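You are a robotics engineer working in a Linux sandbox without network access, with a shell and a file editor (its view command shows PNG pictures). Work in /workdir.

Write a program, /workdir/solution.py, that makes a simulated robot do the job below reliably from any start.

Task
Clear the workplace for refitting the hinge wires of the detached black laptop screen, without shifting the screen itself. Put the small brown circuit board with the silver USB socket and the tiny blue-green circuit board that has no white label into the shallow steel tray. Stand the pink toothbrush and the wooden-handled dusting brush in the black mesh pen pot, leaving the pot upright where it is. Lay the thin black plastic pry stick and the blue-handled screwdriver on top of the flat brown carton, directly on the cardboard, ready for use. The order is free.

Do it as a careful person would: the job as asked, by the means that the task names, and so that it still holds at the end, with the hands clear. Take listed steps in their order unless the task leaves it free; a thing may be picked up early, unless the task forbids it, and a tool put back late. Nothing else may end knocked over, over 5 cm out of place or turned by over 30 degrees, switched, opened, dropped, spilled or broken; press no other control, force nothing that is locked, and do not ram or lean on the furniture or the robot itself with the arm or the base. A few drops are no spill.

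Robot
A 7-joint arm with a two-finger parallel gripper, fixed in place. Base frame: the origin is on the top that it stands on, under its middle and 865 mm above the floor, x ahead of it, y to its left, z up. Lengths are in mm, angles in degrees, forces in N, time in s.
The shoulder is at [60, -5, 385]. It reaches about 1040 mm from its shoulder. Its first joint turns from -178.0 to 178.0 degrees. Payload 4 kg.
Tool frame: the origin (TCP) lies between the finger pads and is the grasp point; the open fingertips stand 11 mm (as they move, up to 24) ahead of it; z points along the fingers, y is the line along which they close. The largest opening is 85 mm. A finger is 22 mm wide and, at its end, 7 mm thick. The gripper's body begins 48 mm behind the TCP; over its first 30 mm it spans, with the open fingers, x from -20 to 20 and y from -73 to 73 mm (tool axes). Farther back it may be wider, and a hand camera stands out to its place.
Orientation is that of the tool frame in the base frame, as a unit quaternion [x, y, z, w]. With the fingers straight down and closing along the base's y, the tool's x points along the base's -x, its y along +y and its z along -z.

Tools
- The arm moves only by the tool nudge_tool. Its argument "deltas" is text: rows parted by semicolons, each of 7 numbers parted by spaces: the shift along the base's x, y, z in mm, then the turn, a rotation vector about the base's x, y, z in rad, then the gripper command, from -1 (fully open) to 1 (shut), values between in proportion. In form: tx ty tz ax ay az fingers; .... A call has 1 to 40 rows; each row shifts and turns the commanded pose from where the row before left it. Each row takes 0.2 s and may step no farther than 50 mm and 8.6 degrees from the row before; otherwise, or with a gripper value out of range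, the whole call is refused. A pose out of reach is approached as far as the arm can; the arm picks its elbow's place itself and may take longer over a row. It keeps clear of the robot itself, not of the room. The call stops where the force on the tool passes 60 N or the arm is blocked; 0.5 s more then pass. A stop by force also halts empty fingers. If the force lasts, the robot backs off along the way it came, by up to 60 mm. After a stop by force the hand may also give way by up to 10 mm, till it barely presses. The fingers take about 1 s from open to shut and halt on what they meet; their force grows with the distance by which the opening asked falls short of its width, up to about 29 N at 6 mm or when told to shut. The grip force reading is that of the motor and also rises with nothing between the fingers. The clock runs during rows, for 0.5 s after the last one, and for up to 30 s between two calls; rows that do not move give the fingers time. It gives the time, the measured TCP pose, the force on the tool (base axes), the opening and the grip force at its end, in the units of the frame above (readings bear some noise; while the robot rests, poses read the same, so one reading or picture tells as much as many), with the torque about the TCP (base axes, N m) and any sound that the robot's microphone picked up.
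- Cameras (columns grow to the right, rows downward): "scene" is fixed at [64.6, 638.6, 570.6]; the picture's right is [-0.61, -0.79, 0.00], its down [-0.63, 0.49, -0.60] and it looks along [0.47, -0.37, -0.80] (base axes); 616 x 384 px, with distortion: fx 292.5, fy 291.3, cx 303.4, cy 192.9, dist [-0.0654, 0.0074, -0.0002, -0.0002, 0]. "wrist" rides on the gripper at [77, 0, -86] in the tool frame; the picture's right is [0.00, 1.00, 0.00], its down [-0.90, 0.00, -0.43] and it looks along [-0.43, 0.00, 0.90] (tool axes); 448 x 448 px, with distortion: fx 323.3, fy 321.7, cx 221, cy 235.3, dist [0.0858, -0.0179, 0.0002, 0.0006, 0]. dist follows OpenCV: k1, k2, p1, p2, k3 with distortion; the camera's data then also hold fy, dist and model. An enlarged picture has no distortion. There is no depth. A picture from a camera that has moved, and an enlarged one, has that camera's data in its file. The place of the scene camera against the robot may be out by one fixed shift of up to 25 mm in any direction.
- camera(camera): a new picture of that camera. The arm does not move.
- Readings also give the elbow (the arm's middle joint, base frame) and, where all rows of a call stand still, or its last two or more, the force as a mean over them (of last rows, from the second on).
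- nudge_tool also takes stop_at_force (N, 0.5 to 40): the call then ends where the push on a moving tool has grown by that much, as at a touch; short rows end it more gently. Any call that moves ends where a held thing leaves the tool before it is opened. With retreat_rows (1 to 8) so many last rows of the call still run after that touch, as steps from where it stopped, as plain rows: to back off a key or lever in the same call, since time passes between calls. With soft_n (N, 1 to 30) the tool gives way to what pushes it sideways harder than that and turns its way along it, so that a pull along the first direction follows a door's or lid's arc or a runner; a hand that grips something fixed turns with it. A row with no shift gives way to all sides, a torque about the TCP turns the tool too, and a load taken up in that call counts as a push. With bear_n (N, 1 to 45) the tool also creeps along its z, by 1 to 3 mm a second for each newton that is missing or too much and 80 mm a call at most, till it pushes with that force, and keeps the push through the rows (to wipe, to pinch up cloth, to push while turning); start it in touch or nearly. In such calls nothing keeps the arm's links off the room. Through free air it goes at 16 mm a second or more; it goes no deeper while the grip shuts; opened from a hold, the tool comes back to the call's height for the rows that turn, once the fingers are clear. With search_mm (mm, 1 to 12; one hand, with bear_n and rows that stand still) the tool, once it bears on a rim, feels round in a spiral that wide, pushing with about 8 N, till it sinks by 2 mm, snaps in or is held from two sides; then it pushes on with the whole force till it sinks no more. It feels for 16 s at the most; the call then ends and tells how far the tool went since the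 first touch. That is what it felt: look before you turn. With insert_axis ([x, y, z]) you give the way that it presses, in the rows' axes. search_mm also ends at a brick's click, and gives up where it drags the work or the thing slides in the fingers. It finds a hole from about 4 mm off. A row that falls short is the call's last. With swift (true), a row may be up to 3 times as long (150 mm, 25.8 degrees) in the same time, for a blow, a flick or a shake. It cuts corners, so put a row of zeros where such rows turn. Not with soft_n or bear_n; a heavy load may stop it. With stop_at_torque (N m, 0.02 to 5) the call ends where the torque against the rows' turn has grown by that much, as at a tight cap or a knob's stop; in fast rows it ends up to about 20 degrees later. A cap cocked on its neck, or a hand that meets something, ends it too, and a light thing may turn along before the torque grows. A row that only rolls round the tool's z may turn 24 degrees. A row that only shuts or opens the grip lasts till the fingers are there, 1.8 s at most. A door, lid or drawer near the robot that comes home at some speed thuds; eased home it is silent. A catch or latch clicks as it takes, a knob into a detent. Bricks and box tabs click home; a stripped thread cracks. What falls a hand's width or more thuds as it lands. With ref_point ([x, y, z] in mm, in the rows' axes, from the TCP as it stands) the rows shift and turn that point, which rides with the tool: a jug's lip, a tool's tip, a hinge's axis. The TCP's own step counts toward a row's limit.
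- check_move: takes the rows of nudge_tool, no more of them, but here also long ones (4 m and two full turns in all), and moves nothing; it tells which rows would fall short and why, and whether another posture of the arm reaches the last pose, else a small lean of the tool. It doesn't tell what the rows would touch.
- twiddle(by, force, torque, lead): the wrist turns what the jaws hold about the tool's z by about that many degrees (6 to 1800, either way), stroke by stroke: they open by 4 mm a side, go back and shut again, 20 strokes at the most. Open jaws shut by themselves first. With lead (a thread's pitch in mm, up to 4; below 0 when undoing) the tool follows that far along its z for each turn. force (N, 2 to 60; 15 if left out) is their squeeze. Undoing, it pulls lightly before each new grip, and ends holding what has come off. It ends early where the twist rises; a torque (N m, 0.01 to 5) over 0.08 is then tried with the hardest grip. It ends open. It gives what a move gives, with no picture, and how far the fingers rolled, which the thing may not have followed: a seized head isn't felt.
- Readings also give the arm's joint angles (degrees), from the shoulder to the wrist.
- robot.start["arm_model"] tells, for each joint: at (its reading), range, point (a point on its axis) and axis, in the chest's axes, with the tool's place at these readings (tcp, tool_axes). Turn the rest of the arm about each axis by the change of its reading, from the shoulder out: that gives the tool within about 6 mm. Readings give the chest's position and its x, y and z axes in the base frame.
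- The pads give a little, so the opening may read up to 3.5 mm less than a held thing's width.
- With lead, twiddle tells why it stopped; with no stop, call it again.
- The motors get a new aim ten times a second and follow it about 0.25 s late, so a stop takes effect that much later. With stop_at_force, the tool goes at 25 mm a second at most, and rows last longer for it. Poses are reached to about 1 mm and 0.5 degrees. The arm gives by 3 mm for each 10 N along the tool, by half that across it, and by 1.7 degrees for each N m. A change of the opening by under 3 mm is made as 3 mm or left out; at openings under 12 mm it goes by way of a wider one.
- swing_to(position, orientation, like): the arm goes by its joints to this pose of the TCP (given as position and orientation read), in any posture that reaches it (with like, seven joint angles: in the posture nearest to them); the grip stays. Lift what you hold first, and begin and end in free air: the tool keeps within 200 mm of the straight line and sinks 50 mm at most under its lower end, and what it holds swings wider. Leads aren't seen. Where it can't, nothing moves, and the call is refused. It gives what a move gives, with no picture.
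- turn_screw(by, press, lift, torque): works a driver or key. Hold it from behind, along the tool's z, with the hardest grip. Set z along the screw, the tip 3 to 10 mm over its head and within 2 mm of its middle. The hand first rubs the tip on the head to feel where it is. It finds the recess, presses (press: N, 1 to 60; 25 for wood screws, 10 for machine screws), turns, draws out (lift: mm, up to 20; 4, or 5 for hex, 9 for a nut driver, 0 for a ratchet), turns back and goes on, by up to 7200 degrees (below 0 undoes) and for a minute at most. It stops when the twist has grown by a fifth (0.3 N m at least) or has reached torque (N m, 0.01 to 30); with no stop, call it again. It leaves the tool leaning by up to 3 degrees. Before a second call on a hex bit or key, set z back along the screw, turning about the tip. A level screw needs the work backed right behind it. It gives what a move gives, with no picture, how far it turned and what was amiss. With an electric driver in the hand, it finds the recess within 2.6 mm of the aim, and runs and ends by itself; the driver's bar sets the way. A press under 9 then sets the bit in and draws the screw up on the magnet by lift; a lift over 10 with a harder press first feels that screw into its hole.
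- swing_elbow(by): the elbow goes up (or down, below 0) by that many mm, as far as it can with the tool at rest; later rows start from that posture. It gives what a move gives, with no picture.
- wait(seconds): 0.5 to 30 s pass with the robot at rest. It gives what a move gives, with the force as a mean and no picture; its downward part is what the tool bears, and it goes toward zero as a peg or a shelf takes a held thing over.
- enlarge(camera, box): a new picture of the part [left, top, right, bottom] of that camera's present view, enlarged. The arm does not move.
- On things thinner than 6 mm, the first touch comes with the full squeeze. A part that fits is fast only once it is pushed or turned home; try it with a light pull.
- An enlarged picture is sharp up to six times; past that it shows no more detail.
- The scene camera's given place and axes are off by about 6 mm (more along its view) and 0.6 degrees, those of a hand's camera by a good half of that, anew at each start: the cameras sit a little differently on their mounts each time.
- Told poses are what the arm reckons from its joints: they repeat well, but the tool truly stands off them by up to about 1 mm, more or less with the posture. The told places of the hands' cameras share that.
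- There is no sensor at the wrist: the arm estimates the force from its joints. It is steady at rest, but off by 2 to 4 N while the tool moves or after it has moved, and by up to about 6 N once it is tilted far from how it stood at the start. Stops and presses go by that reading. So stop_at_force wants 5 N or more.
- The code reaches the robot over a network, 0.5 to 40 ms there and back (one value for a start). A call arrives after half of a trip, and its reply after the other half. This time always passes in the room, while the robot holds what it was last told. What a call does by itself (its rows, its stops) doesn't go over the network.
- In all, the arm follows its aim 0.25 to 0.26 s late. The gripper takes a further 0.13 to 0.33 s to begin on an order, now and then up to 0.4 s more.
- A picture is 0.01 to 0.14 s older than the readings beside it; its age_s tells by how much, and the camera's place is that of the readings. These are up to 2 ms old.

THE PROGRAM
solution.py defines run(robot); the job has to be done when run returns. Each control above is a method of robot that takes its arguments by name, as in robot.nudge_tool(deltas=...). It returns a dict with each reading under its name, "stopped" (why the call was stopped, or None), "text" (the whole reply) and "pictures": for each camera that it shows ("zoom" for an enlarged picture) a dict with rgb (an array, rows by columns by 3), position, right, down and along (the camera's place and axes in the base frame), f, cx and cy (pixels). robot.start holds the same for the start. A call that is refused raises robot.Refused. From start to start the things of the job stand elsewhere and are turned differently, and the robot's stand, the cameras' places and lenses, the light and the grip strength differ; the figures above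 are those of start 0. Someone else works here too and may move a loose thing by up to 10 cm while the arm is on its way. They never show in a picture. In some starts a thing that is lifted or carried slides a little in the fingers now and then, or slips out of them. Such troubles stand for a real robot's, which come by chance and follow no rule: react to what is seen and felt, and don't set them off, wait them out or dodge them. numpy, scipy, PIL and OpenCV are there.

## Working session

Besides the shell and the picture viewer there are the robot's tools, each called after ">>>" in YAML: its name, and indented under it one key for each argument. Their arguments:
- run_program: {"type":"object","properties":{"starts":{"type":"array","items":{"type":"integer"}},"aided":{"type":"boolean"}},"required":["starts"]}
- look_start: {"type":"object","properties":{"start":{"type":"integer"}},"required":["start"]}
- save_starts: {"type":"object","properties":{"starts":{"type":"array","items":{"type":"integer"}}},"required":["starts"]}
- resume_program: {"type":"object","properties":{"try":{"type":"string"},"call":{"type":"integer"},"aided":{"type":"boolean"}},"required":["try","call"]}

Start 0 reads:
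t: 0.0
position: [554.4, 179.6, 244.7]
orientation: [0.0, 1.0, 0.0, 0.001]
contact_force: [0.0, 0.0, 0.0]
moment: [0.0, 0.0, 0.0]
gripper_width: 85.1
finger_force: 0.0
joint angles: [0.2, 42.8, -35.0, 82.7, 26.1, 62.6, 139.9]
elbow: [343.0, -6.0, 695.9]
chest position: [0.2, 0.1, 384.8]
chest axes: [[1.0, 0.0, 0.0], [0.0, 1.0, 0.0], [0.0, 0.0, 1.0]]
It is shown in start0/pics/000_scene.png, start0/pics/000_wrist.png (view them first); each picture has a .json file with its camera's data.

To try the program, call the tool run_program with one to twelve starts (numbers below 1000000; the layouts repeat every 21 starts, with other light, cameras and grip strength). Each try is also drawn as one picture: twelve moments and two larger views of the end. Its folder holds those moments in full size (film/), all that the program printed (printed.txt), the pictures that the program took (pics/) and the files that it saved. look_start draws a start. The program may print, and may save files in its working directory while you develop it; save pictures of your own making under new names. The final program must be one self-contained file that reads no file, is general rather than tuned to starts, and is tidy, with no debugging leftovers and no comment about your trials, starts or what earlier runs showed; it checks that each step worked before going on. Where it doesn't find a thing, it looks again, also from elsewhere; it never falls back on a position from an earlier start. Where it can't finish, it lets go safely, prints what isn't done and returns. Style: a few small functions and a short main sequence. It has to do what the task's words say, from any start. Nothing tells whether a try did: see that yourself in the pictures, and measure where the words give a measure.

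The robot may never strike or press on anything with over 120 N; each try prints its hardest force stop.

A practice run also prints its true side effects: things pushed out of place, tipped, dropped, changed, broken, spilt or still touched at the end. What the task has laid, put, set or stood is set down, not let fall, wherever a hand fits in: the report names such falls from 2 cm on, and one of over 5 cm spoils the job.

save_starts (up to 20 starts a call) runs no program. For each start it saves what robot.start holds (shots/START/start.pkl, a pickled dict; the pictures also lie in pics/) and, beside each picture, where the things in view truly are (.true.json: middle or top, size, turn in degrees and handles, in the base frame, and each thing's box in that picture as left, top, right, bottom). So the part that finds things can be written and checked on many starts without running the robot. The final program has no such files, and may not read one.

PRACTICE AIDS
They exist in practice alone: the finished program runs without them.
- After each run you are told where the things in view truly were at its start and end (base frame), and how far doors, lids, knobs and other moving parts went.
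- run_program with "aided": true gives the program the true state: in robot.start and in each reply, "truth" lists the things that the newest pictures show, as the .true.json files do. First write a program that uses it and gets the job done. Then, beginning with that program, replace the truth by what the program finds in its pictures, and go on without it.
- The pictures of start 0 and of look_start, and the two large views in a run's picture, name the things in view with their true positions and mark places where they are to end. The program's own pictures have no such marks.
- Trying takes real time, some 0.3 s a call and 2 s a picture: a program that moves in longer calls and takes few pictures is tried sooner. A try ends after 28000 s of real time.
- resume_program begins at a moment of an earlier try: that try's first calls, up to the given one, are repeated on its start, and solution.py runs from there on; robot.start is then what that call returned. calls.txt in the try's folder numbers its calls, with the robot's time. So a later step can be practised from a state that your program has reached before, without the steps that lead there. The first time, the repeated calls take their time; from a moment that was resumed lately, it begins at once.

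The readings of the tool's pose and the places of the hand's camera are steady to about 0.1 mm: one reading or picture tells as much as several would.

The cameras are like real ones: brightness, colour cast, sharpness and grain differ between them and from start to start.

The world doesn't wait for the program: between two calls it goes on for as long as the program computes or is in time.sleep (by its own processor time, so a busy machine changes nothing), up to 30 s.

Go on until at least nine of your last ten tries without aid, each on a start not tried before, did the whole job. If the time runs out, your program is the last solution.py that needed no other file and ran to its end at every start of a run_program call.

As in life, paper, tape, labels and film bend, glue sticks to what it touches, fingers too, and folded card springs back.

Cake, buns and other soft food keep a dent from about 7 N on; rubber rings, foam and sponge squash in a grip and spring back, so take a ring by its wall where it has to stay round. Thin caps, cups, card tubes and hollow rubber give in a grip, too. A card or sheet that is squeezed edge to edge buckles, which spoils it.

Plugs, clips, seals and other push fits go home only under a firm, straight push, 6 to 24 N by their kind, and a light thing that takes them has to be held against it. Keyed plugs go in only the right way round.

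```bash
cd /workdir; ls -laR . | head -50; cat start0/pics/*.json; nproc; free -g; python3 -c "import cv2, numpy, scipy; print(cv2.__version__, numpy.__version__, scipy.__version__)"; pip list 2>/dev/null
```

```text
.:
total 16
drwxr-xr-x  4 agent agent 4096 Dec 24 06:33 .
drwxr-xr-x 22 root  root  4096 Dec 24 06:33 ..
drwxr-xr-x  2 agent agent 4096 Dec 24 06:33 pics
drwxr-xr-x  3 agent agent 4096 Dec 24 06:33 start0

./pics:
total 8
drwxr-xr-x 2 agent agent 4096 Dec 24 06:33 .
drwxr-xr-x 4 agent agent 4096 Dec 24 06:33 ..

./start0:
total 12
drwxr-xr-x 3 agent agent 4096 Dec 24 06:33 .
drwxr-xr-x 4 agent agent 4096 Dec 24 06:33 ..
drwxr-xr-x 2 agent agent 4096 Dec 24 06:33 pics

./start0/pics:
total 636
drwxr-xr-x 2 agent agent   4096 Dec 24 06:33 .
drwxr-xr-x 3 agent agent   4096 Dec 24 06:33 ..
-rw-r--r-- 1 agent agent    274 Jan  1  1970 000_scene.json
-rw-r--r-- 1 agent agent 330877 Jan  1  1970 000_scene.png
-rw-r--r-- 1 agent agent    270 Jan  1  1970 000_wrist.json
-rw-r--r-- 1 agent agent 299414 Jan  1  1970 000_wrist.png
{"position": [64.6, 638.6, 570.6], "right": [-0.6137, -0.7896, 0.0], "down": [-0.6318, 0.4911, -0.5997], "along": [0.4735, -0.368, -0.8002], "f": 292.5, "cx": 303.4, "cy": 192.9, "fy": 291.3, "dist": [-0.0654, 0.0074, -0.0002, -0.0002, 0], "model": "radial", "age_s": 0.104}{"position": [477.7, 180.2, 330.0], "right": [0.0004, 1.0, 0.0026], "down": [0.9015, -0.0014, 0.4327], "along": [0.4327, 0.0021, -0.9015], "f": 323.3, "cx": 221.0, "cy": 235.3, "fy": 321.7, "dist": [0.0858, -0.0179, 0.0002, 0.0006, 0], "model": "radial", "age_s": 0.047}2
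               total        used        free      shared  buff/cache   available
Mem:               3           0           3           0           0           3
Swap:              0           0           0
4.12.0 2.3.5 1.16.1
```

View /workdir/start0/pics/000_scene.png

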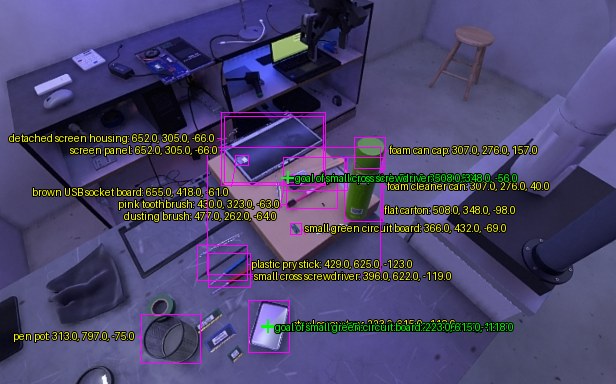

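View /workdir/start0/pics/000_wrist.png

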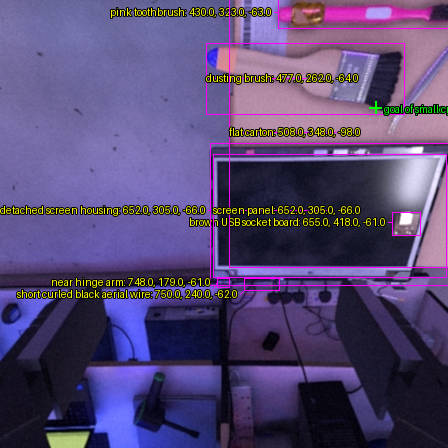

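>>> save_starts:
  starts: [0,1,2,3,4,5,6,7,8,9,10,11,12,13,14,15,16,17,18,19]

```text
shots/0: start.pkl, pics/000_scene.true.json, pics/000_wrist.true.json
shots/1: start.pkl, pics/000_scene.true.json, pics/000_wrist.true.json
shots/2: start.pkl, pics/000_scene.true.json, pics/000_wrist.true.json
shots/3: start.pkl, pics/000_scene.true.json, pics/000_wrist.true.json
shots/4: start.pkl, pics/000_scene.true.json, pics/000_wrist.true.json
shots/5: start.pkl, pics/000_scene.true.json, pics/000_wrist.true.json
shots/6: start.pkl, pics/000_scene.true.json, pics/000_wrist.true.json
shots/7: start.pkl, pics/000_scene.true.json, pics/000_wrist.true.json
shots/8: start.pkl, pics/000_scene.true.json, pics/000_wrist.true.json
shots/9: start.pkl, pics/000_scene.true.json, pics/000_wrist.true.json
shots/10: start.pkl, pics/000_scene.true.json, pics/000_wrist.true.json
shots/11: start.pkl, pics/000_scene.true.json, pics/000_wrist.true.json
shots/12: start.pkl, pics/000_scene.true.json, pics/000_wrist.true.json
shots/13: start.pkl, pics/000_scene.true.json, pics/000_wrist.true.json
shots/14: start.pkl, pics/000_scene.true.json, pics/000_wrist.true.json
shots/15: start.pkl, pics/000_scene.true.json, pics/000_wrist.true.json
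shots/16: start.pkl, pics/000_scene.true.json, pics/000_wrist.true.json
shots/17: start.pkl, pics/000_scene.true.json, pics/000_wrist.true.json
shots/18: start.pkl, pics/000_scene.true.json, pics/000_wrist.true.json
shots/19: start.pkl, pics/000_scene.true.json, pics/000_wrist.true.json
```

```bash
cd /workdir; ls -R shots | head -40; cat shots/0/pics/*.true.json
```

```text
shots:
0
1
10
11
12
13
14
15
16
17
18
19
2
3
4
5
6
7
8
9

shots/0:
pics
start.pkl

shots/0/pics:
000_scene.json
000_scene.png
000_scene.true.json
000_wrist.json
000_wrist.png
000_wrist.true.json

shots/1:
pics
start.pkl

shots/1/pics:
000_scene.json
{"time_s": 0.0, "things": [{"name": "brown USB socket board", "centre": [655.0, 418.0, -61.0], "size": [32.0, 28.0, 7.0], "yaw": 3.0, "tilt": 0, "foot_top_z": [-64.0, -57.0], "box": [235, 155, 248, 165]}, {"name": "screw tray", "top": [223.0, 615.0, -121.0], "size": [94.0, 64.0], "yaw": -50.0}, {"name": "small green circuit board", "centre": [366.0, 432.0, -69.0], "size": [30.0, 14.0, 3.0], "yaw": 176.0, "tilt": 0, "foot_top_z": [-70.0, -67.0], "box": [290, 223, 301, 234]}, {"name": "steel screw tray", "centre": [223.0, 615.0, -118.0], "size": [100.0, 70.0, 14.0], "yaw": -50.0, "tilt": 0, "foot_top_z": [-125.0, -111.0], "box": [248, 300, 289, 352]}, {"name": "pink toothbrush", "centre": [430.0, 323.0, -63.0], "size": [175.0, 20.0, 15.0], "yaw": 89.0, "tilt": 3, "foot_top_z": [-72.0, -54.0], "box": [286, 175, 337, 208]}, {"name": "pen pot", "centre": [313.0, 797.0, -75.0], "size": [80.0, 80.0, 98.0], "yaw": 0.0, "tilt": 2, "foot_top_z": [-125.0, -24.0], "box": [141, 314, 200, 363]}, {"name": "dusting brush", "centre": [477.0, 262.0, -64.0], "size": [199.0, 51.0, 13.0], "yaw": 82.0, "tilt": 1, "foot_top_z": [-72.0, -56.0], "box": [283, 157, 347, 190]}, {"name":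 "plastic pry stick", "centre": [429.0, 625.0, -123.0], "size": [150.0, 6.0, 5.0], "yaw": 91.0, "tilt": 0, "foot_top_z": [-125.0, -120.0], "box": [197, 245, 247, 280]}, {"name": "flat carton", "centre": [508.0, 348.0, -98.0], "size": [433.0, 313.0, 55.0], "yaw": 0.0, "tilt": 0, "foot_top_z": [-125.0, -70.0], "box": [207, 147, 380, 274]}, {"name": "small cross screwdriver", "centre": [396.0, 622.0, -119.0], "size": [125.0, 11.0, 11.0], "yaw": 94.0, "tilt": 0, "foot_top_z": [-125.0, -114.0], "box": [208, 253, 250, 287]}, {"name": "foam can cap", "centre": [307.0, 276.0, 157.0], "size": [58.0, 58.0, 36.0], "yaw": 84.0, "tilt": 0, "foot_top_z": [139.0, 175.0], "box": [354, 137, 385, 168]}, {"name": "foam cleaner can", "centre": [307.0, 276.0, 40.0], "size": [59.0, 59.0, 221.0], "yaw": 84.0, "tilt": 0, "foot_top_z": [-70.0, 151.0], "box": [344, 157, 383, 221]}, {"name": "screen panel", "centre": [652.0, 305.0, -66.0], "size": [169.0, 272.0, 3.0], "yaw": 0.0, "tilt": 0, "foot_top_z": [-67.0, -64.0], "box": [224, 116, 323, 182]}, {"name": "detached screen housing", "centre": [652.0, 305.0, -66.0], "size": [195.0, 281.0, 9.0], "yaw": 0.0, "tilt": 0, "foot_top_z": [-70.0, -61.0], "box": [221, 112, 325, 185]}, {"name": "near hinge arm", "centre": [748.0, 179.0, -61.0], "moves": "turns", "axis": [0.0, 1.0, 0.0], "pivot": [747.0, 180.0, -64.0], "now": 0.0, "shut_open": [0.0, 120.0]}, {"name": "short curled black aerial wire", "centre": [750.0, 240.0, -62.0], "corners": [[760.0, 259.0, -62.0], [742.0, 265.0, -65.0], [748.0, 210.0, -61.0], [748.0, 210.0, -61.0]], "top_z": -57.0}]}{"time_s": 0.0, "things": [{"name": "brown USB socket board", "centre": [655.0, 418.0, -61.0], "size": [32.0, 28.0, 7.0], "yaw": 3.0, "tilt": 0, "foot_top_z": [-64.0, -57.0], "box": [392, 212, 420, 235]}, {"name":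 "screw tray", "top": [223.0, 615.0, -121.0], "size": [94.0, 64.0], "yaw": -50.0}, {"name": "small green circuit board", "centre": [366.0, 432.0, -69.0], "size": [30.0, 14.0, 3.0], "yaw": 176.0, "tilt": 0, "foot_top_z": [-70.0, -67.0]}, {"name": "steel screw tray", "centre": [223.0, 615.0, -118.0], "size": [100.0, 70.0, 14.0], "yaw": -50.0, "tilt": 0, "foot_top_z": [-125.0, -111.0]}, {"name": "pink toothbrush", "centre": [430.0, 323.0, -63.0], "size": [175.0, 20.0, 15.0], "yaw": 89.0, "tilt": 3, "foot_top_z": [-72.0, -54.0], "box": [278, -5, 465, 28]}, {"name": "pen pot", "centre": [313.0, 797.0, -75.0], "size": [80.0, 80.0, 98.0], "yaw": 0.0, "tilt": 2, "foot_top_z": [-125.0, -24.0]}, {"name": "dusting brush", "centre": [477.0, 262.0, -64.0], "size": [199.0, 51.0, 13.0], "yaw": 82.0, "tilt": 1, "foot_top_z": [-72.0, -56.0], "box": [206, 43, 404, 114]}, {"name": "plastic pry stick", "centre": [429.0, 625.0, -123.0], "size": [150.0, 6.0, 5.0], "yaw": 91.0, "tilt": 0, "foot_top_z": [-125.0, -120.0]}, {"name": "flat carton", "centre": [508.0, 348.0, -98.0], "size": [433.0, 313.0, 55.0], "yaw": 0.0, "tilt": 0, "foot_top_z": [-125.0, -70.0], "box": [229, -8, 466, 267]}, {"name": "small cross screwdriver", "centre": [396.0, 622.0, -119.0], "size": [125.0, 11.0, 11.0], "yaw": 94.0, "tilt": 0, "foot_top_z": [-125.0, -114.0]}, {"name": "foam can cap", "centre": [307.0, 276.0, 157.0], "size": [58.0, 58.0, 36.0], "yaw": 84.0, "tilt": 0, "foot_top_z": [139.0, 175.0]}, {"name": "foam cleaner can", "centre": [307.0, 276.0, 40.0], "size": [59.0, 59.0, 221.0], "yaw": 84.0, "tilt": 0, "foot_top_z": [-70.0, 151.0]}, {"name": "screen panel", "centre": [652.0, 305.0, -66.0], "size": [169.0, 272.0, 3.0], "yaw": 0.0, "tilt": 0, "foot_top_z": [-67.0, -64.0], "box": [213, 154, 446, 277]}, {"name":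 "detached screen housing", "centre": [652.0, 305.0, -66.0], "size": [195.0, 281.0, 9.0], "yaw": 0.0, "tilt": 0, "foot_top_z": [-70.0, -61.0], "box": [210, 143, 453, 285]}, {"name": "near hinge arm", "centre": [748.0, 179.0, -61.0], "moves": "turns", "axis": [0.0, 1.0, 0.0], "pivot": [747.0, 180.0, -64.0], "now": 0.0, "shut_open": [0.0, 120.0], "box": [217, 278, 229, 287]}, {"name": "short curled black aerial wire", "centre": [750.0, 240.0, -62.0], "corners": [[760.0, 259.0, -62.0], [742.0, 265.0, -65.0], [748.0, 210.0, -61.0], [748.0, 210.0, -61.0]], "top_z": -57.0, "box": [244, 278, 279, 290]}]}
```

>>> save_starts:
  starts: [20,21,22,23,24,25,26,27,28,29,30,31,32,33,34,35,36,37,38,39]

```text
shots/20: start.pkl, pics/000_scene.true.json, pics/000_wrist.true.json
shots/21: start.pkl, pics/000_scene.true.json, pics/000_wrist.true.json
shots/22: start.pkl, pics/000_scene.true.json, pics/000_wrist.true.json
shots/23: start.pkl, pics/000_scene.true.json, pics/000_wrist.true.json
shots/24: start.pkl, pics/000_scene.true.json, pics/000_wrist.true.json
shots/25: start.pkl, pics/000_scene.true.json, pics/000_wrist.true.json
shots/26: start.pkl, pics/000_scene.true.json, pics/000_wrist.true.json
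shots/27: start.pkl, pics/000_scene.true.json, pics/000_wrist.true.json
shots/28: start.pkl, pics/000_scene.true.json, pics/000_wrist.true.json
shots/29: start.pkl, pics/000_scene.true.json, pics/000_wrist.true.json
shots/30: start.pkl, pics/000_scene.true.json, pics/000_wrist.true.json
shots/31: start.pkl, pics/000_scene.true.json, pics/000_wrist.true.json
shots/32: start.pkl, pics/000_scene.true.json, pics/000_wrist.true.json
shots/33: start.pkl, pics/000_scene.true.json, pics/000_wrist.true.json
shots/34: start.pkl, pics/000_scene.true.json, pics/000_wrist.true.json
shots/35: start.pkl, pics/000_scene.true.json, pics/000_wrist.true.json
shots/36: start.pkl, pics/000_scene.true.json, pics/000_wrist.true.json
shots/37: start.pkl, pics/000_scene.true.json, pics/000_wrist.true.json
shots/38: start.pkl, pics/000_scene.true.json, pics/000_wrist.true.json
shots/39: start.pkl, pics/000_scene.true.json, pics/000_wrist.true.json
```

```bash
cd /workdir; mkdir -p dev; cat > dev/a.py <<'E'
import pickle, json, numpy as np, cv2
d=pickle.load(open('shots/0/start.pkl','rb'))
for k,v in d.items():
    if k=='pictures':
        for c,p in v.items(): print(c,{a:(b if a!='rgb' else b.shape) for a,b in p.items()})
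    else: print(k,v)
names=['brown USB socket board','small green circuit board','steel screw tray','pink toothbrush','dusting brush','pen pot','plastic pry stick','small cross screwdriver','flat carton','foam cleaner can','detached screen housing']
for n in names:
    print(n)
    for s in range(22):
        t=json.load(open(f'shots/{s}/pics/000_scene.true.json'))
        for th in t['things']:
            if th['name']==n: print('  ',s,th['centre'],th['size'],th['yaw'],th['tilt'],th['foot_top_z'])
for s in range(23):
    d=pickle.load(open(f'shots/{s}/start.pkl','rb'))
    print(s,d['position'],d['orientation'],d['pictures']['scene']['position'],d['pictures']['scene']['along'])
E
python3 dev/a.py
```

```text
stopped None
text t: 0.0
position: [554.4, 179.6, 244.7]
orientation: [0.0, 1.0, 0.0, 0.001]
contact_force: [0.0, 0.0, 0.0]
moment: [0.0, 0.0, 0.0]
gripper_width: 85.1
finger_force: 0.0
joint angles: [0.2, 42.8, -35.0, 82.7, 26.1, 62.6, 139.9]
elbow: [343.0, -6.0, 695.9]
chest position: [0.2, 0.1, 384.8]
chest axes: [[1.0, 0.0, 0.0], [0.0, 1.0, 0.0], [0.0, 0.0, 1.0]]
t 0.0
position [554.4, 179.6, 244.7]
orientation [0.0, 1.0, 0.0, 0.001]
contact_force [0.0, 0.0, 0.0]
moment [0.0, 0.0, 0.0]
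gripper_width 85.1
finger_force 0.0
joint angles [0.2, 42.8, -35.0, 82.7, 26.1, 62.6, 139.9]
elbow [343.0, -6.0, 695.9]
chest position [0.2, 0.1, 384.8]
chest axes [[1.0, 0.0, 0.0], [0.0, 1.0, 0.0], [0.0, 0.0, 1.0]]
scene {'position': array([ 64.6, 638.6, 570.6]), 'right': array([-0.6137, -0.7896,  0.    ]), 'down': array([-0.6318,  0.4911, -0.5997]), 'along': array([ 0.4735, -0.368 , -0.8002]), 'f': 292.5, 'cx': 303.4, 'cy': 192.9, 'fy': 291.3, 'dist': array([-0.0654,  0.0074, -0.0002, -0.0002,  0.    ]), 'model': 'radial', 'age_s': 0.104, 'rgb': (384, 616, 3)}
wrist {'position': array([477.7, 180.2, 330. ]), 'right': array([4.0e-04, 1.0e+00, 2.6e-03]), 'down': array([ 0.9015, -0.0014,  0.4327]), 'along': array([ 0.4327,  0.0021, -0.9015]), 'f': 323.3, 'cx': 221.0, 'cy': 235.3, 'fy': 321.7, 'dist': array([ 0.0858, -0.0179,  0.0002,  0.0006,  0.    ]), 'model': 'radial', 'age_s': 0.047, 'rgb': (448, 448, 3)}
arm_model {'at': [0.17, 42.8, -35.04, 82.73, 26.07, 62.61, 139.93], 'range': [[-175.0, 175.0], [-126.0, 126.0], [-175.0, 175.0], [2.0, 145.0], [-175.0, 175.0], [-117.0, 117.0], [-175.0, 175.0]], 'point': [[60.0, 0.0, -128.3], [60.0, -5.4, 0.0], [203.0, -11.3, 154.4], [343.2, -5.7, 311.2], [482.3, 118.6, 218.0], [554.3, 179.3, 169.4], [554.3, 179.5, 2.0]], 'axis': [[0.0, 0.0, 1.0], [-0.0029, 1.0, 0.0], [-0.6795, -0.002, -0.7337], [-0.4236, 0.8176, 0.3901], [-0.6802, -0.5714, 0.4591], [-0.6434, 0.7655, -0.0004], [-0.0011, -0.0003, 1.0]], 'slides': [False, False, False, False, False, False, False], 'tcp': [554.5, 179.5, -140.1], 'tool_axes': [[-1.0, 0.0005, -0.0011], [0.0005, 1.0, 0.0004], [0.0011, 0.0003, -1.0]]}
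brown USB socket board
   0 [655.0, 418.0, -61.0] [32.0, 28.0, 7.0] 3.0 0 [-64.0, -57.0]
   1 [648.0, 368.0, -61.0] [32.0, 28.0, 7.0] -126.0 0 [-64.0, -57.0]
   2 [802.0, -173.0, -61.0] [32.0, 28.0, 7.0] -32.0 0 [-64.0, -57.0]
   3 [660.0, -325.0, -61.0] [32.0, 28.0, 7.0] -67.0 0 [-64.0, -57.0]
   4 [631.0, -260.0, -61.0] [32.0, 28.0, 7.0] -95.0 0 [-64.0, -57.0]
   5 [670.0, -115.0, -61.0] [32.0, 28.0, 7.0] 122.0 0 [-64.0, -57.0]
   6 [673.0, -316.0, -61.0] [32.0, 28.0, 7.0] -83.0 0 [-64.0, -57.0]
   7 [558.0, -270.0, -61.0] [32.0, 28.0, 7.0] 140.0 0 [-64.0, -57.0]
   8 [681.0, -286.0, -61.0] [32.0, 28.0, 7.0] -25.0 0 [-64.0, -57.0]
   9 [708.0, -216.0, -61.0] [32.0, 28.0, 7.0] -32.0 0 [-64.0, -57.0]
   10 [596.0, 425.0, -61.0] [32.0, 28.0, 7.0] 105.0 0 [-64.0, -57.0]
   11 [595.0, -353.0, -61.0] [32.0, 28.0, 7.0] 78.0 0 [-64.0, -57.0]
   12 [673.0, 292.0, -61.0] [32.0, 28.0, 7.0] 133.0 0 [-64.0, -57.0]
   13 [704.0, -166.0, -61.0] [32.0, 28.0, 7.0] -125.0 0 [-64.0, -57.0]
   14 [699.0, -203.0, -61.0] [32.0, 28.0, 7.0] -175.0 0 [-64.0, -57.0]
   15 [746.0, -137.0, -61.0] [32.0, 28.0, 7.0] -104.0 0 [-64.0, -57.0]
   16 [665.0, -112.0, -61.0] [32.0, 28.0, 7.0] 106.0 0 [-64.0, -57.0]
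   17 [704.0, -188.0, -61.0] [32.0, 28.0, 7.0] 92.0 0 [-64.0, -57.0]
   18 [773.0, -158.0, -61.0] [32.0, 28.0, 7.0] 149.0 0 [-64.0, -57.0]
   19 [612.0, -299.0, -61.0] [32.0, 28.0, 7.0] 8.0 0 [-64.0, -57.0]
   20 [646.0, -176.0, -61.0] [32.0, 28.0, 7.0] -137.0 0 [-64.0, -57.0]
   21 [655.0, 418.0, -61.0] [32.0, 28.0, 7.0] 3.0 0 [-64.0, -57.0]
small green circuit board
   0 [366.0, 432.0, -69.0] [30.0, 14.0, 3.0] 176.0 0 [-70.0, -67.0]
   1 [473.0, 469.0, -69.0] [30.0, 14.0, 3.0] 25.0 0 [-70.0, -67.0]
   2 [695.0, 126.0, -69.0] [30.0, 14.0, 3.0] -174.0 0 [-70.0, -67.0]
   3 [512.0, -7.0, -69.0] [30.0, 14.0, 3.0] 170.0 0 [-70.0, -67.0]
   4 [561.0, 19.0, -69.0] [30.0, 14.0, 3.0] -122.0 0 [-70.0, -67.0]
   5 [736.0, 95.0, -69.0] [30.0, 14.0, 3.0] -53.0 0 [-70.0, -67.0]
   7 [686.0, 5.0, -69.0] [30.0, 14.0, 3.0] -41.0 0 [-70.0, -67.0]
   8 [587.0, 47.0, -69.0] [30.0, 14.0, 3.0] -158.0 0 [-70.0, -67.0]
   9 [639.0, 13.0, -69.0] [30.0, 14.0, 3.0] 100.0 0 [-70.0, -67.0]
   10 [322.0, 479.0, -69.0] [30.0, 14.0, 3.0] -132.0 0 [-70.0, -67.0]
   11 [662.0, -60.0, -69.0] [30.0, 14.0, 3.0] 40.0 0 [-70.0, -67.0]
   12 [358.0, 382.0, -69.0] [30.0, 14.0, 3.0] 130.0 0 [-70.0, -67.0]
   13 [621.0, 120.0, -69.0] [30.0, 14.0, 3.0] -68.0 0 [-70.0, -67.0]
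   14 [688.0, -48.0, -69.0] [30.0, 14.0, 3.0] -130.0 0 [-70.0, -67.0]
   15 [718.0, 115.0, -69.0] [30.0, 14.0, 3.0] 118.0 0 [-70.0, -67.0]
   16 [612.0, 34.0, -69.0] [30.0, 14.0, 3.0] -3.0 0 [-70.0, -67.0]
   17 [518.0, 146.0, -69.0] [30.0, 14.0, 3.0] -58.0 0 [-70.0, -67.0]
   18 [569.0, 93.0, -69.0] [30.0, 14.0, 3.0] 72.0 0 [-70.0, -67.0]
   19 [508.0, 88.0, -69.0] [30.0, 14.0, 3.0] -176.0 0 [-70.0, -67.0]
   20 [475.0, 47.0, -69.0] [30.0, 14.0, 3.0] 75.0 0 [-70.0, -67.0]
   21 [366.0, 432.0, -69.0] [30.0, 14.0, 3.0] 176.0 0 [-70.0, -67.0]
steel screw tray
   0 [223.0, 615.0, -118.0] [100.0, 70.0, 14.0] -50.0 0 [-125.0, -111.0]
   1 [235.0, 594.0, -118.0] [100.0, 70.0, 14.0] 153.0 0 [-125.0, -111.0]
   2 [708.0, 302.0, -118.0] [100.0, 70.0, 14.0] -178.0 0 [-125.0, -111.0]
   3 [488.0, 249.0, -118.0] [100.0, 70.0, 14.0] -80.0 0 [-125.0, -111.0]
   4 [619.0, 222.0, -118.0] [100.0, 70.0, 14.0] -157.0 0 [-125.0, -111.0]
   5 [538.0, 371.0, -118.0] [100.0, 70.0, 14.0] -108.0 0 [-125.0, -111.0]
   6 [645.0, 258.0, -118.0] [100.0, 70.0, 14.0] 20.0 0 [-125.0, -111.0]
   7 [531.0, 340.0, -118.0] [100.0, 70.0, 14.0] -8.0 0 [-125.0, -111.0]
   8 [479.0, 248.0, -118.0] [100.0, 70.0, 14.0] 161.0 0 [-125.0, -111.0]
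   9 [650.0, 479.0, -118.0] [100.0, 70.0, 14.0] 0.0 0 [-125.0, -111.0]
   10 [165.0, 612.0, -118.0] [100.0, 70.0, 14.0] -76.0 0 [-125.0, -111.0]
   11 [544.0, 309.0, -118.0] [100.0, 70.0, 14.0] -135.0 0 [-125.0, -111.0]
   12 [209.0, 548.0, -118.0] [100.0, 70.0, 14.0] -169.0 0 [-125.0, -111.0]
   13 [605.0, 270.0, -118.0] [100.0, 70.0, 14.0] -27.0 0 [-125.0, -111.0]
   14 [573.0, 319.0, -118.0] [100.0, 70.0, 14.0] -120.0 0 [-125.0, -111.0]
   15 [643.0, 347.0, -118.0] [100.0, 70.0, 14.0] 161.0 0 [-125.0, -111.0]
   16 [544.0, 375.0, -118.0] [100.0, 70.0, 14.0] -49.0 0 [-125.0, -111.0]
   17 [616.0, 285.0, -118.0] [100.0, 70.0, 14.0] -63.0 0 [-125.0, -111.0]
   18 [546.0, 363.0, -118.0] [100.0, 70.0, 14.0] 72.0 0 [-125.0, -111.0]
   19 [493.0, 313.0, -118.0] [100.0, 70.0, 14.0] 89.0 0 [-125.0, -111.0]
   20 [500.0, 285.0, -118.0] [100.0, 70.0, 14.0] -109.0 0 [-125.0, -111.0]
   21 [223.0, 615.0, -118.0] [100.0, 70.0, 14.0] -50.0 0 [-125.0, -111.0]
pink toothbrush
   0 [430.0, 323.0, -63.0] [175.0, 20.0, 15.0] 89.0 3 [-72.0, -54.0]
   1 [430.0, 323.0, -63.0] [175.0, 20.0, 15.0] 89.0 3 [-72.0, -54.0]
   2 [603.0, -5.0, -63.0] [175.0, 20.0, 15.0] 44.0 3 [-72.0, -54.0]
   3 [532.0, -76.0, -63.0] [175.0, 20.0, 15.0] 44.0 3 [-72.0, -54.0]
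   4 [532.0, -76.0, -63.0] [175.0, 20.0, 15.0] 44.0 3 [-72.0, -54.0]
   5 [567.0, 31.0, -63.0] [175.0, 20.0, 15.0] 44.0 3 [-72.0, -54.0]
   6 [567.0, -40.0, -63.0] [175.0, 20.0, 15.0] 44.0 3 [-72.0, -54.0]
   7 [497.0, -40.0, -63.0] [175.0, 20.0, 15.0] 44.0 3 [-72.0, -54.0]
   8 [532.0, -76.0, -63.0] [175.0, 20.0, 15.0] 44.0 3 [-72.0, -54.0]
   9 [497.0, -40.0, -63.0] [175.0, 20.0, 15.0] 44.0 3 [-72.0, -54.0]
   10 [380.0, 373.0, -63.0] [175.0, 20.0, 15.0] 89.0 3 [-72.0, -54.0]
   11 [497.0, -111.0, -63.0] [175.0, 20.0, 15.0] 44.0 3 [-72.0, -54.0]
   12 [430.0, 323.0, -63.0] [175.0, 20.0, 15.0] 89.0 3 [-72.0, -54.0]
   13 [567.0, -40.0, -63.0] [175.0, 20.0, 15.0] 44.0 3 [-72.0, -54.0]
   14 [532.0, -76.0, -63.0] [175.0, 20.0, 15.0] 44.0 3 [-72.0, -54.0]
   15 [603.0, -5.0, -63.0] [175.0, 20.0, 15.0] 44.0 3 [-72.0, -54.0]
   16 [497.0, -40.0, -63.0] [175.0, 20.0, 15.0] 44.0 3 [-72.0, -54.0]
   17 [497.0, -40.0, -63.0] [175.0, 20.0, 15.0] 44.0 3 [-72.0, -54.0]
   18 [532.0, -5.0, -63.0] [175.0, 20.0, 15.0] 44.0 3 [-72.0, -54.0]
   19 [497.0, -40.0, -63.0] [175.0, 20.0, 15.0] 44.0 3 [-72.0, -54.0]
   20 [403.0, -95.0, -63.0] [175.0, 20.0, 15.0] -135.0 3 [-72.0, -54.0]
   21 [430.0, 323.0, -63.0] [175.0, 20.0, 15.0] 89.0 3 [-72.0, -54.0]
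dusting brush
   0 [477.0, 262.0, -64.0] [199.0, 51.0, 13.0] 82.0 1 [-72.0, -56.0]
   1 [477.0, 262.0, -64.0] [199.0, 51.0, 13.0] 82.0 1 [-72.0, -56.0]
   2 [593.0, -81.0, -64.0] [199.0, 51.0, 13.0] 37.0 1 [-72.0, -56.0]
   3 [522.0, -152.0, -64.0] [199.0, 51.0, 13.0] 37.0 1 [-72.0, -56.0]
   4 [522.0, -152.0, -64.0] [199.0, 51.0, 13.0] 37.0 1 [-72.0, -56.0]
   5 [557.0, -46.0, -64.0] [199.0, 51.0, 13.0] 37.0 1 [-72.0, -56.0]
   6 [557.0, -116.0, -64.0] [199.0, 51.0, 13.0] 37.0 1 [-72.0, -56.0]
   7 [487.0, -117.0, -64.0] [199.0, 51.0, 13.0] 37.0 1 [-72.0, -56.0]
   8 [522.0, -152.0, -64.0] [199.0, 51.0, 13.0] 37.0 1 [-72.0, -56.0]
   9 [487.0, -117.0, -64.0] [199.0, 51.0, 13.0] 37.0 1 [-72.0, -56.0]
   10 [427.0, 312.0, -64.0] [199.0, 51.0, 13.0] 82.0 1 [-72.0, -56.0]
   11 [487.0, -187.0, -64.0] [199.0, 51.0, 13.0] 37.0 1 [-72.0, -56.0]
   12 [477.0, 262.0, -64.0] [199.0, 51.0, 13.0] 82.0 1 [-72.0, -56.0]
   13 [557.0, -116.0, -64.0] [199.0, 51.0, 13.0] 37.0 1 [-72.0, -56.0]
   14 [522.0, -152.0, -64.0] [199.0, 51.0, 13.0] 37.0 1 [-72.0, -56.0]
   15 [593.0, -81.0, -64.0] [199.0, 51.0, 13.0] 37.0 1 [-72.0, -56.0]
   16 [487.0, -116.0, -64.0] [199.0, 51.0, 13.0] 37.0 1 [-72.0, -56.0]
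   17 [487.0, -116.0, -64.0] [199.0, 51.0, 13.0] 37.0 1 [-72.0, -56.0]
   18 [522.0, -81.0, -64.0] [199.0, 51.0, 13.0] 37.0 1 [-72.0, -56.0]
   19 [487.0, -116.0, -64.0] [199.0, 51.0, 13.0] 37.0 1 [-72.0, -56.0]
   20 [451.0, -152.0, -64.0] [199.0, 51.0, 13.0] 37.0 1 [-72.0, -56.0]
   21 [477.0, 262.0, -64.0] [199.0, 51.0, 13.0] 82.0 1 [-72.0, -56.0]
pen pot
   0 [313.0, 797.0, -75.0] [80.0, 80.0, 98.0] 0.0 2 [-125.0, -24.0]
   1 [313.0, 797.0, -75.0] [80.0, 80.0, 98.0] 0.0 2 [-125.0, -24.0]
   2 [855.0, 413.0, -75.0] [80.0, 80.0, 98.0] -45.0 2 [-125.0, -24.0]
   3 [785.0, 342.0, -75.0] [80.0, 80.0, 98.0] -45.0 2 [-125.0, -24.0]
   4 [785.0, 342.0, -75.0] [80.0, 80.0, 98.0] -45.0 2 [-125.0, -24.0]
   5 [820.0, 448.0, -75.0] [80.0, 80.0, 98.0] -45.0 2 [-125.0, -24.0]
   6 [820.0, 378.0, -75.0] [80.0, 80.0, 98.0] -45.0 2 [-125.0, -24.0]
   7 [749.0, 377.0, -75.0] [80.0, 80.0, 98.0] -45.0 2 [-125.0, -24.0]
   8 [785.0, 342.0, -75.0] [80.0, 80.0, 98.0] -45.0 2 [-125.0, -24.0]
   9 [749.0, 377.0, -75.0] [80.0, 80.0, 98.0] -45.0 2 [-125.0, -24.0]
   10 [263.0, 847.0, -75.0] [80.0, 80.0, 98.0] 0.0 2 [-125.0, -24.0]
   11 [749.0, 307.0, -75.0] [80.0, 80.0, 98.0] -45.0 2 [-125.0, -24.0]
   12 [313.0, 797.0, -75.0] [80.0, 80.0, 98.0] 0.0 2 [-125.0, -24.0]
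   13 [820.0, 378.0, -75.0] [80.0, 80.0, 98.0] -45.0 2 [-125.0, -24.0]
   14 [785.0, 342.0, -75.0] [80.0, 80.0, 98.0] -45.0 2 [-125.0, -24.0]
   15 [855.0, 413.0, -75.0] [80.0, 80.0, 98.0] -45.0 2 [-125.0, -24.0]
   16 [749.0, 378.0, -75.0] [80.0, 80.0, 98.0] -45.0 2 [-125.0, -24.0]
   17 [749.0, 378.0, -75.0] [80.0, 80.0, 98.0] -45.0 2 [-125.0, -24.0]
   18 [785.0, 413.0, -75.0] [80.0, 80.0, 98.0] -45.0 2 [-125.0, -24.0]
   19 [749.0, 378.0, -75.0] [80.0, 80.0, 98.0] -45.0 2 [-125.0, -24.0]
   20 [714.0, 342.0, -75.0] [80.0, 80.0, 98.0] -45.0 2 [-125.0, -24.0]
   21 [313.0, 797.0, -75.0] [80.0, 80.0, 98.0] 0.0 2 [-125.0, -24.0]
plastic pry stick
   0 [429.0, 625.0, -123.0] [150.0, 6.0, 5.0] 91.0 0 [-125.0, -120.0]
   1 [439.0, 599.0, -123.0] [150.0, 6.0, 5.0] 95.0 0 [-125.0, -120.0]
   2 [798.0, 191.0, -123.0] [150.0, 6.0, 5.0] -126.0 0 [-125.0, -120.0]
   3 [745.0, 139.0, -123.0] [150.0, 6.0, 5.0] 46.0 0 [-125.0, -120.0]
   4 [745.0, 139.0, -123.0] [150.0, 6.0, 5.0] 46.0 0 [-125.0, -120.0]
   5 [752.0, 246.0, -123.0] [150.0, 6.0, 5.0] 52.0 0 [-125.0, -120.0]
   6 [780.0, 174.0, -123.0] [150.0, 6.0, 5.0] 46.0 0 [-125.0, -120.0]
   7 [710.0, 174.0, -123.0] [150.0, 6.0, 5.0] 46.0 0 [-125.0, -120.0]
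   8 [745.0, 139.0, -123.0] [150.0, 6.0, 5.0] 46.0 0 [-125.0, -120.0]
   9 [710.0, 174.0, -123.0] [150.0, 6.0, 5.0] 46.0 0 [-125.0, -120.0]
   10 [379.0, 675.0, -123.0] [150.0, 6.0, 5.0] 91.0 0 [-125.0, -120.0]
   11 [710.0, 104.0, -123.0] [150.0, 6.0, 5.0] 46.0 0 [-125.0, -120.0]
   12 [429.0, 625.0, -123.0] [150.0, 6.0, 5.0] 91.0 0 [-125.0, -120.0]
   13 [780.0, 174.0, -123.0] [150.0, 6.0, 5.0] 46.0 0 [-125.0, -120.0]
   14 [584.0, 172.0, -123.0] [150.0, 6.0, 5.0] -46.0 0 [-125.0, -120.0]
   15 [800.0, 210.0, -123.0] [150.0, 6.0, 5.0] 28.0 0 [-125.0, -120.0]
   16 [710.0, 174.0, -123.0] [150.0, 6.0, 5.0] 46.0 0 [-125.0, -120.0]
   17 [710.0, 174.0, -123.0] [150.0, 6.0, 5.0] 46.0 0 [-125.0, -120.0]
   18 [745.0, 210.0, -123.0] [150.0, 6.0, 5.0] 46.0 0 [-125.0, -120.0]
   19 [710.0, 174.0, -123.0] [150.0, 6.0, 5.0] 46.0 0 [-125.0, -120.0]
   20 [674.0, 139.0, -123.0] [150.0, 6.0, 5.0] 46.0 0 [-125.0, -120.0]
   21 [429.0, 625.0, -123.0] [150.0, 6.0, 5.0] 91.0 0 [-125.0, -120.0]
small cross screwdriver
   0 [396.0, 622.0, -119.0] [125.0, 11.0, 11.0] 94.0 0 [-125.0, -114.0]
   1 [396.0, 622.0, -119.0] [125.0, 11.0, 11.0] 94.0 0 [-125.0, -114.0]
   2 [638.0, 380.0, -119.0] [125.0, 11.0, 11.0] 58.0 0 [-125.0, -114.0]
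   3 [617.0, 193.0, -119.0] [125.0, 11.0, 11.0] 78.0 0 [-125.0, -114.0]
   4 [720.0, 161.0, -119.0] [125.0, 11.0, 11.0] 49.0 0 [-125.0, -114.0]
   5 [661.0, 331.0, -119.0] [125.0, 11.0, 11.0] 85.0 0 [-125.0, -114.0]
   6 [755.0, 196.0, -119.0] [125.0, 11.0, 11.0] 49.0 0 [-125.0, -114.0]
   7 [684.0, 196.0, -119.0] [125.0, 11.0, 11.0] 49.0 0 [-125.0, -114.0]
   8 [720.0, 161.0, -119.0] [125.0, 11.0, 11.0] 49.0 0 [-125.0, -114.0]
   9 [546.0, 232.0, -119.0] [125.0, 11.0, 11.0] -20.0 0 [-125.0, -114.0]
   10 [346.0, 672.0, -119.0] [125.0, 11.0, 11.0] 94.0 0 [-125.0, -114.0]
   11 [684.0, 125.0, -119.0] [125.0, 11.0, 11.0] 49.0 0 [-125.0, -114.0]
   12 [396.0, 622.0, -119.0] [125.0, 11.0, 11.0] 94.0 0 [-125.0, -114.0]
   13 [755.0, 196.0, -119.0] [125.0, 11.0, 11.0] 49.0 0 [-125.0, -114.0]
   14 [720.0, 161.0, -119.0] [125.0, 11.0, 11.0] 49.0 0 [-125.0, -114.0]
   15 [582.0, 297.0, -119.0] [125.0, 11.0, 11.0] 130.0 0 [-125.0, -114.0]
   16 [474.0, 241.0, -119.0] [125.0, 11.0, 11.0] -142.0 0 [-125.0, -114.0]
   17 [684.0, 196.0, -119.0] [125.0, 11.0, 11.0] 49.0 0 [-125.0, -114.0]
   18 [720.0, 231.0, -119.0] [125.0, 11.0, 11.0] 49.0 0 [-125.0, -114.0]
   19 [658.0, 164.0, -119.0] [125.0, 11.0, 11.0] 47.0 0 [-125.0, -114.0]
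   20 [649.0, 161.0, -119.0] [125.0, 11.0, 11.0] 49.0 0 [-125.0, -114.0]
   21 [396.0, 622.0, -119.0] [125.0, 11.0, 11.0] 94.0 0 [-125.0, -114.0]
flat carton
   0 [508.0, 348.0, -98.0] [433.0, 313.0, 55.0] 0.0 0 [-125.0, -70.0]
   1 [508.0, 348.0, -98.0] [433.0, 313.0, 55.0] 0.0 0 [-125.0, -70.0]
   2 [677.0, -42.0, -98.0] [433.0, 313.0, 55.0] -45.0 0 [-125.0, -70.0]
   3 [606.0, -113.0, -98.0] [433.0, 313.0, 55.0] -45.0 0 [-125.0, -70.0]
   4 [606.0, -113.0, -98.0] [433.0, 313.0, 55.0] -45.0 0 [-125.0, -70.0]
   5 [641.0, -7.0, -98.0] [433.0, 313.0, 55.0] -45.0 0 [-125.0, -70.0]
   6 [641.0, -78.0, -98.0] [433.0, 313.0, 55.0] -45.0 0 [-125.0, -70.0]
   7 [571.0, -78.0, -98.0] [433.0, 313.0, 55.0] -45.0 0 [-125.0, -70.0]
   8 [606.0, -113.0, -98.0] [433.0, 313.0, 55.0] -45.0 0 [-125.0, -70.0]
   9 [571.0, -78.0, -98.0] [433.0, 313.0, 55.0] -45.0 0 [-125.0, -70.0]
   10 [458.0, 398.0, -98.0] [433.0, 313.0, 55.0] 0.0 0 [-125.0, -70.0]
   11 [571.0, -148.0, -98.0] [433.0, 313.0, 55.0] -45.0 0 [-125.0, -70.0]
   12 [508.0, 348.0, -98.0] [433.0, 313.0, 55.0] 0.0 0 [-125.0, -70.0]
   13 [641.0, -78.0, -98.0] [433.0, 313.0, 55.0] -45.0 0 [-125.0, -70.0]
   14 [606.0, -113.0, -98.0] [433.0, 313.0, 55.0] -45.0 0 [-125.0, -70.0]
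   15 [677.0, -42.0, -98.0] [433.0, 313.0, 55.0] -45.0 0 [-125.0, -70.0]
   16 [571.0, -78.0, -98.0] [433.0, 313.0, 55.0] -45.0 0 [-125.0, -70.0]
   17 [571.0, -78.0, -98.0] [433.0, 313.0, 55.0] -45.0 0 [-125.0, -70.0]
   18 [606.0, -42.0, -98.0] [433.0, 313.0, 55.0] -45.0 0 [-125.0, -70.0]
   19 [571.0, -78.0, -98.0] [433.0, 313.0, 55.0] -45.0 0 [-125.0, -70.0]
   20 [535.0, -113.0, -98.0] [433.0, 313.0, 55.0] -45.0 0 [-125.0, -70.0]
   21 [508.0, 348.0, -98.0] [433.0, 313.0, 55.0] 0.0 0 [-125.0, -70.0]
foam cleaner can
   0 [307.0, 276.0, 40.0] [59.0, 59.0, 221.0] 84.0 0 [-70.0, 151.0]
   1 [307.0, 276.0, 40.0] [59.0, 59.0, 221.0] 84.0 0 [-70.0, 151.0]
   2 [483.0, 49.0, 40.0] [59.0, 59.0, 221.0] 39.0 0 [-70.0, 151.0]
   3 [412.0, -22.0, 40.0] [59.0, 59.0, 221.0] 39.0 0 [-70.0, 151.0]
   4 [412.0, -22.0, 40.0] [59.0, 59.0, 221.0] 39.0 0 [-70.0, 151.0]
   5 [447.0, 84.0, 40.0] [59.0, 59.0, 221.0] 39.0 0 [-70.0, 151.0]
   6 [447.0, 13.0, 40.0] [59.0, 59.0, 221.0] 39.0 0 [-70.0, 151.0]
   7 [377.0, 13.0, 40.0] [59.0, 59.0, 221.0] 39.0 0 [-70.0, 151.0]
   8 [412.0, -22.0, 40.0] [59.0, 59.0, 221.0] 39.0 0 [-70.0, 151.0]
   9 [377.0, 13.0, 40.0] [59.0, 59.0, 221.0] 39.0 0 [-70.0, 151.0]
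   10 [257.0, 326.0, 40.0] [59.0, 59.0, 221.0] 84.0 0 [-70.0, 151.0]
   11 [377.0, -57.0, 40.0] [59.0, 59.0, 221.0] 39.0 0 [-70.0, 151.0]
   12 [307.0, 276.0, 40.0] [59.0, 59.0, 221.0] 84.0 0 [-70.0, 151.0]
   13 [447.0, 13.0, 40.0] [59.0, 59.0, 221.0] 39.0 0 [-70.0, 151.0]
   14 [412.0, -22.0, 40.0] [59.0, 59.0, 221.0] 39.0 0 [-70.0, 151.0]
   15 [483.0, 49.0, 40.0] [59.0, 59.0, 221.0] 39.0 0 [-70.0, 151.0]
   16 [377.0, 13.0, 40.0] [59.0, 59.0, 221.0] 39.0 0 [-70.0, 151.0]
   17 [377.0, 13.0, 40.0] [59.0, 59.0, 221.0] 39.0 0 [-70.0, 151.0]
   18 [412.0, 49.0, 40.0] [59.0, 59.0, 221.0] 39.0 0 [-70.0, 151.0]
   19 [377.0, 13.0, 40.0] [59.0, 59.0, 221.0] 39.0 0 [-70.0, 151.0]
   20 [341.0, -22.0, 40.0] [59.0, 59.0, 221.0] 39.0 0 [-70.0, 151.0]
   21 [307.0, 276.0, 40.0] [59.0, 59.0, 221.0] 84.0 0 [-70.0, 151.0]
detached screen housing
   0 [652.0, 305.0, -66.0] [195.0, 281.0, 9.0] 0.0 0 [-70.0, -61.0]
   3 [677.0, -245.0, -66.0] [195.0, 281.0, 9.0] -45.0 0 [-70.0, -61.0]
   6 [712.0, -210.0, -66.0] [195.0, 281.0, 9.0] -45.0 0 [-70.0, -61.0]
   7 [642.0, -210.0, -66.0] [195.0, 281.0, 9.0] -45.0 0 [-70.0, -61.0]
   8 [677.0, -245.0, -66.0] [195.0, 281.0, 9.0] -45.0 0 [-70.0, -61.0]
   9 [642.0, -210.0, -66.0] [195.0, 281.0, 9.0] -45.0 0 [-70.0, -61.0]
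   12 [652.0, 305.0, -66.0] [195.0, 281.0, 9.0] 0.0 0 [-70.0, -61.0]
0 [554.4, 179.6, 244.7] [0.0, 1.0, 0.0, 0.001] [ 64.6 638.6 570.6] [ 0.4735 -0.368  -0.8002]
1 [389.9, 170.9, 257.5] [0.0, 1.0, 0.0, 0.0] [ 67.8 639.2 572.6] [ 0.5784 -0.3492 -0.7373]
2 [468.8, -283.8, 227.3] [0.0, 1.0, 0.0, -0.001] [ 67.7 479.5 580.5] [ 0.5721 -0.6647 -0.4805]
3 [583.6, -228.6, 187.0] [-0.002, 1.0, 0.001, 0.0] [403.2 627.  575.1] [ 0.1021 -0.7466 -0.6574]
4 [417.0, -353.6, 227.8] [-0.001, 1.0, 0.0, 0.0] [405.1 477.2 415.2] [ 0.1667 -0.7389 -0.6528]
5 [507.2, 195.7, 284.9] [0.0, 1.0, 0.0, 0.001] [410.9 632.4 572.4] [ 0.3527 -0.5696 -0.7424]
6 [481.4, -252.2, 287.5] [0.0, 1.0, 0.0, 0.0] [245.  636.9 422.8] [ 0.8099 -0.4232 -0.4061]
7 [454.6, -263.2, 202.3] [0.0, 1.0, 0.0, 0.0] [415.2 482.9 414.6] [ 0.4924 -0.5535 -0.6717]
8 [416.5, -275.8, 193.7] [-0.001, 1.0, 0.0, -0.001] [414.4 628.1 419.1] [ 0.4679 -0.7105 -0.5256]
9 [515.1, -141.9, 289.4] [0.0, 1.0, 0.0, 0.0] [409.4 482.5 411.6] [ 0.3026 -0.5658 -0.7671]
10 [436.9, 335.1, 232.4] [-0.001, 1.0, 0.0, 0.0] [ 68.5 653.  570.8] [ 0.5989  0.0971 -0.7949]
11 [541.9, -45.7, 270.2] [-0.001, 1.0, -0.001, 0.001] [418.1 631.4 418.6] [ 0.5844 -0.6029 -0.5431]
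12 [539.8, 286.8, 277.1] [0.001, 1.0, 0.0, 0.0] [224.7 636.5 568. ] [ 0.154  -0.4362 -0.8866]
13 [300.0, 351.0, 187.7] [0.0, 1.0, 0.0, 0.0] [402.5 481.3 410.8] [ 0.0816 -0.6044 -0.7925]
14 [480.1, 45.4, 187.5] [-0.001, 1.0, 0.0, 0.0] [413.3 485.8 571.4] [ 0.4303 -0.4611 -0.776 ]
15 [262.6, 343.0, 233.9] [0.0, 1.0, 0.0, 0.0] [228.6 627.  416.7] [ 0.2778 -0.7477 -0.6032]
16 [273.0, 365.8, 270.6] [-0.001, 1.0, 0.0, 0.001] [395.3 484.5 569. ] [-0.1521 -0.5031 -0.8508]
17 [361.0, 407.1, 229.2] [-0.001, 1.0, 0.0, 0.0] [417.5 633.7 415.8] [ 0.5682 -0.5277 -0.6315]
18 [529.2, 121.1, 199.0] [-0.001, 1.0, 0.0, 0.0] [395.7 626.2 416.2] [-0.1398 -0.7728 -0.619 ]
19 [493.2, 132.0, 236.3] [-0.001, 1.0, 0.0, 0.0] [411.5 628.1 416.8] [ 0.3721 -0.7083 -0.5998]
20 [368.3, 226.5, 281.6] [0.0, 1.0, 0.0, 0.001] [ 70.3 494.  572.9] [ 0.6587 -0.1952 -0.7266]
21 [208.9, 454.4, 287.6] [0.0, 1.0, 0.0, 0.0] [ 73.2 650.7 415. ] [ 0.7522  0.0226 -0.6585]
22 [114.9, 406.0, 247.1] [0.0, 1.0, -0.001, 0.0] [ 64.9 638.3 571. ] [ 0.4846 -0.3779 -0.7889]
```

```bash
cd /workdir; cat > dev/m.py <<'E'
import sys, cv2, numpy as np
def montage(files, cols, out, scale=1.0, labels=None):
    ims=[cv2.imread(f) if isinstance(f,str) else f for f in files]
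    ims=[cv2.resize(i,None,fx=scale,fy=scale,interpolation=cv2.INTER_CUBIC if scale>1 else cv2.INTER_AREA) for i in ims]
    h=max(i.shape[0] for i in ims); w=max(i.shape[1] for i in ims)
    rows=(len(ims)+cols-1)//cols
    M=np.zeros((rows*h,cols*w,3),np.uint8)
    for k,i in enumerate(ims):
        if labels: cv2.putText(i,str(labels[k]),(4,16),0,0.55,(0,255,255),1)
        M[k//cols*h:k//cols*h+i.shape[0],k%cols*w:k%cols*w+i.shape[1]]=i
    cv2.imwrite(out,M)
if __name__=='__main__':
    montage(sys.argv[4:],int(sys.argv[2]),sys.argv[1],float(sys.argv[3]),[f.split('/')[-1][:-4] for f in sys.argv[4:]])
E
python3 - <<'E'
import sys; sys.path.insert(0,'dev')
from m import *
montage([f'shots/{s}/pics/000_scene.png' for s in range(12)],3,'dev/o1.png',1,list(range(12)))
montage([f'shots/{s}/pics/000_wrist.png' for s in range(12)],4,'dev/o2.png',1,list(range(12)))
E
```

```text
(no output)
```

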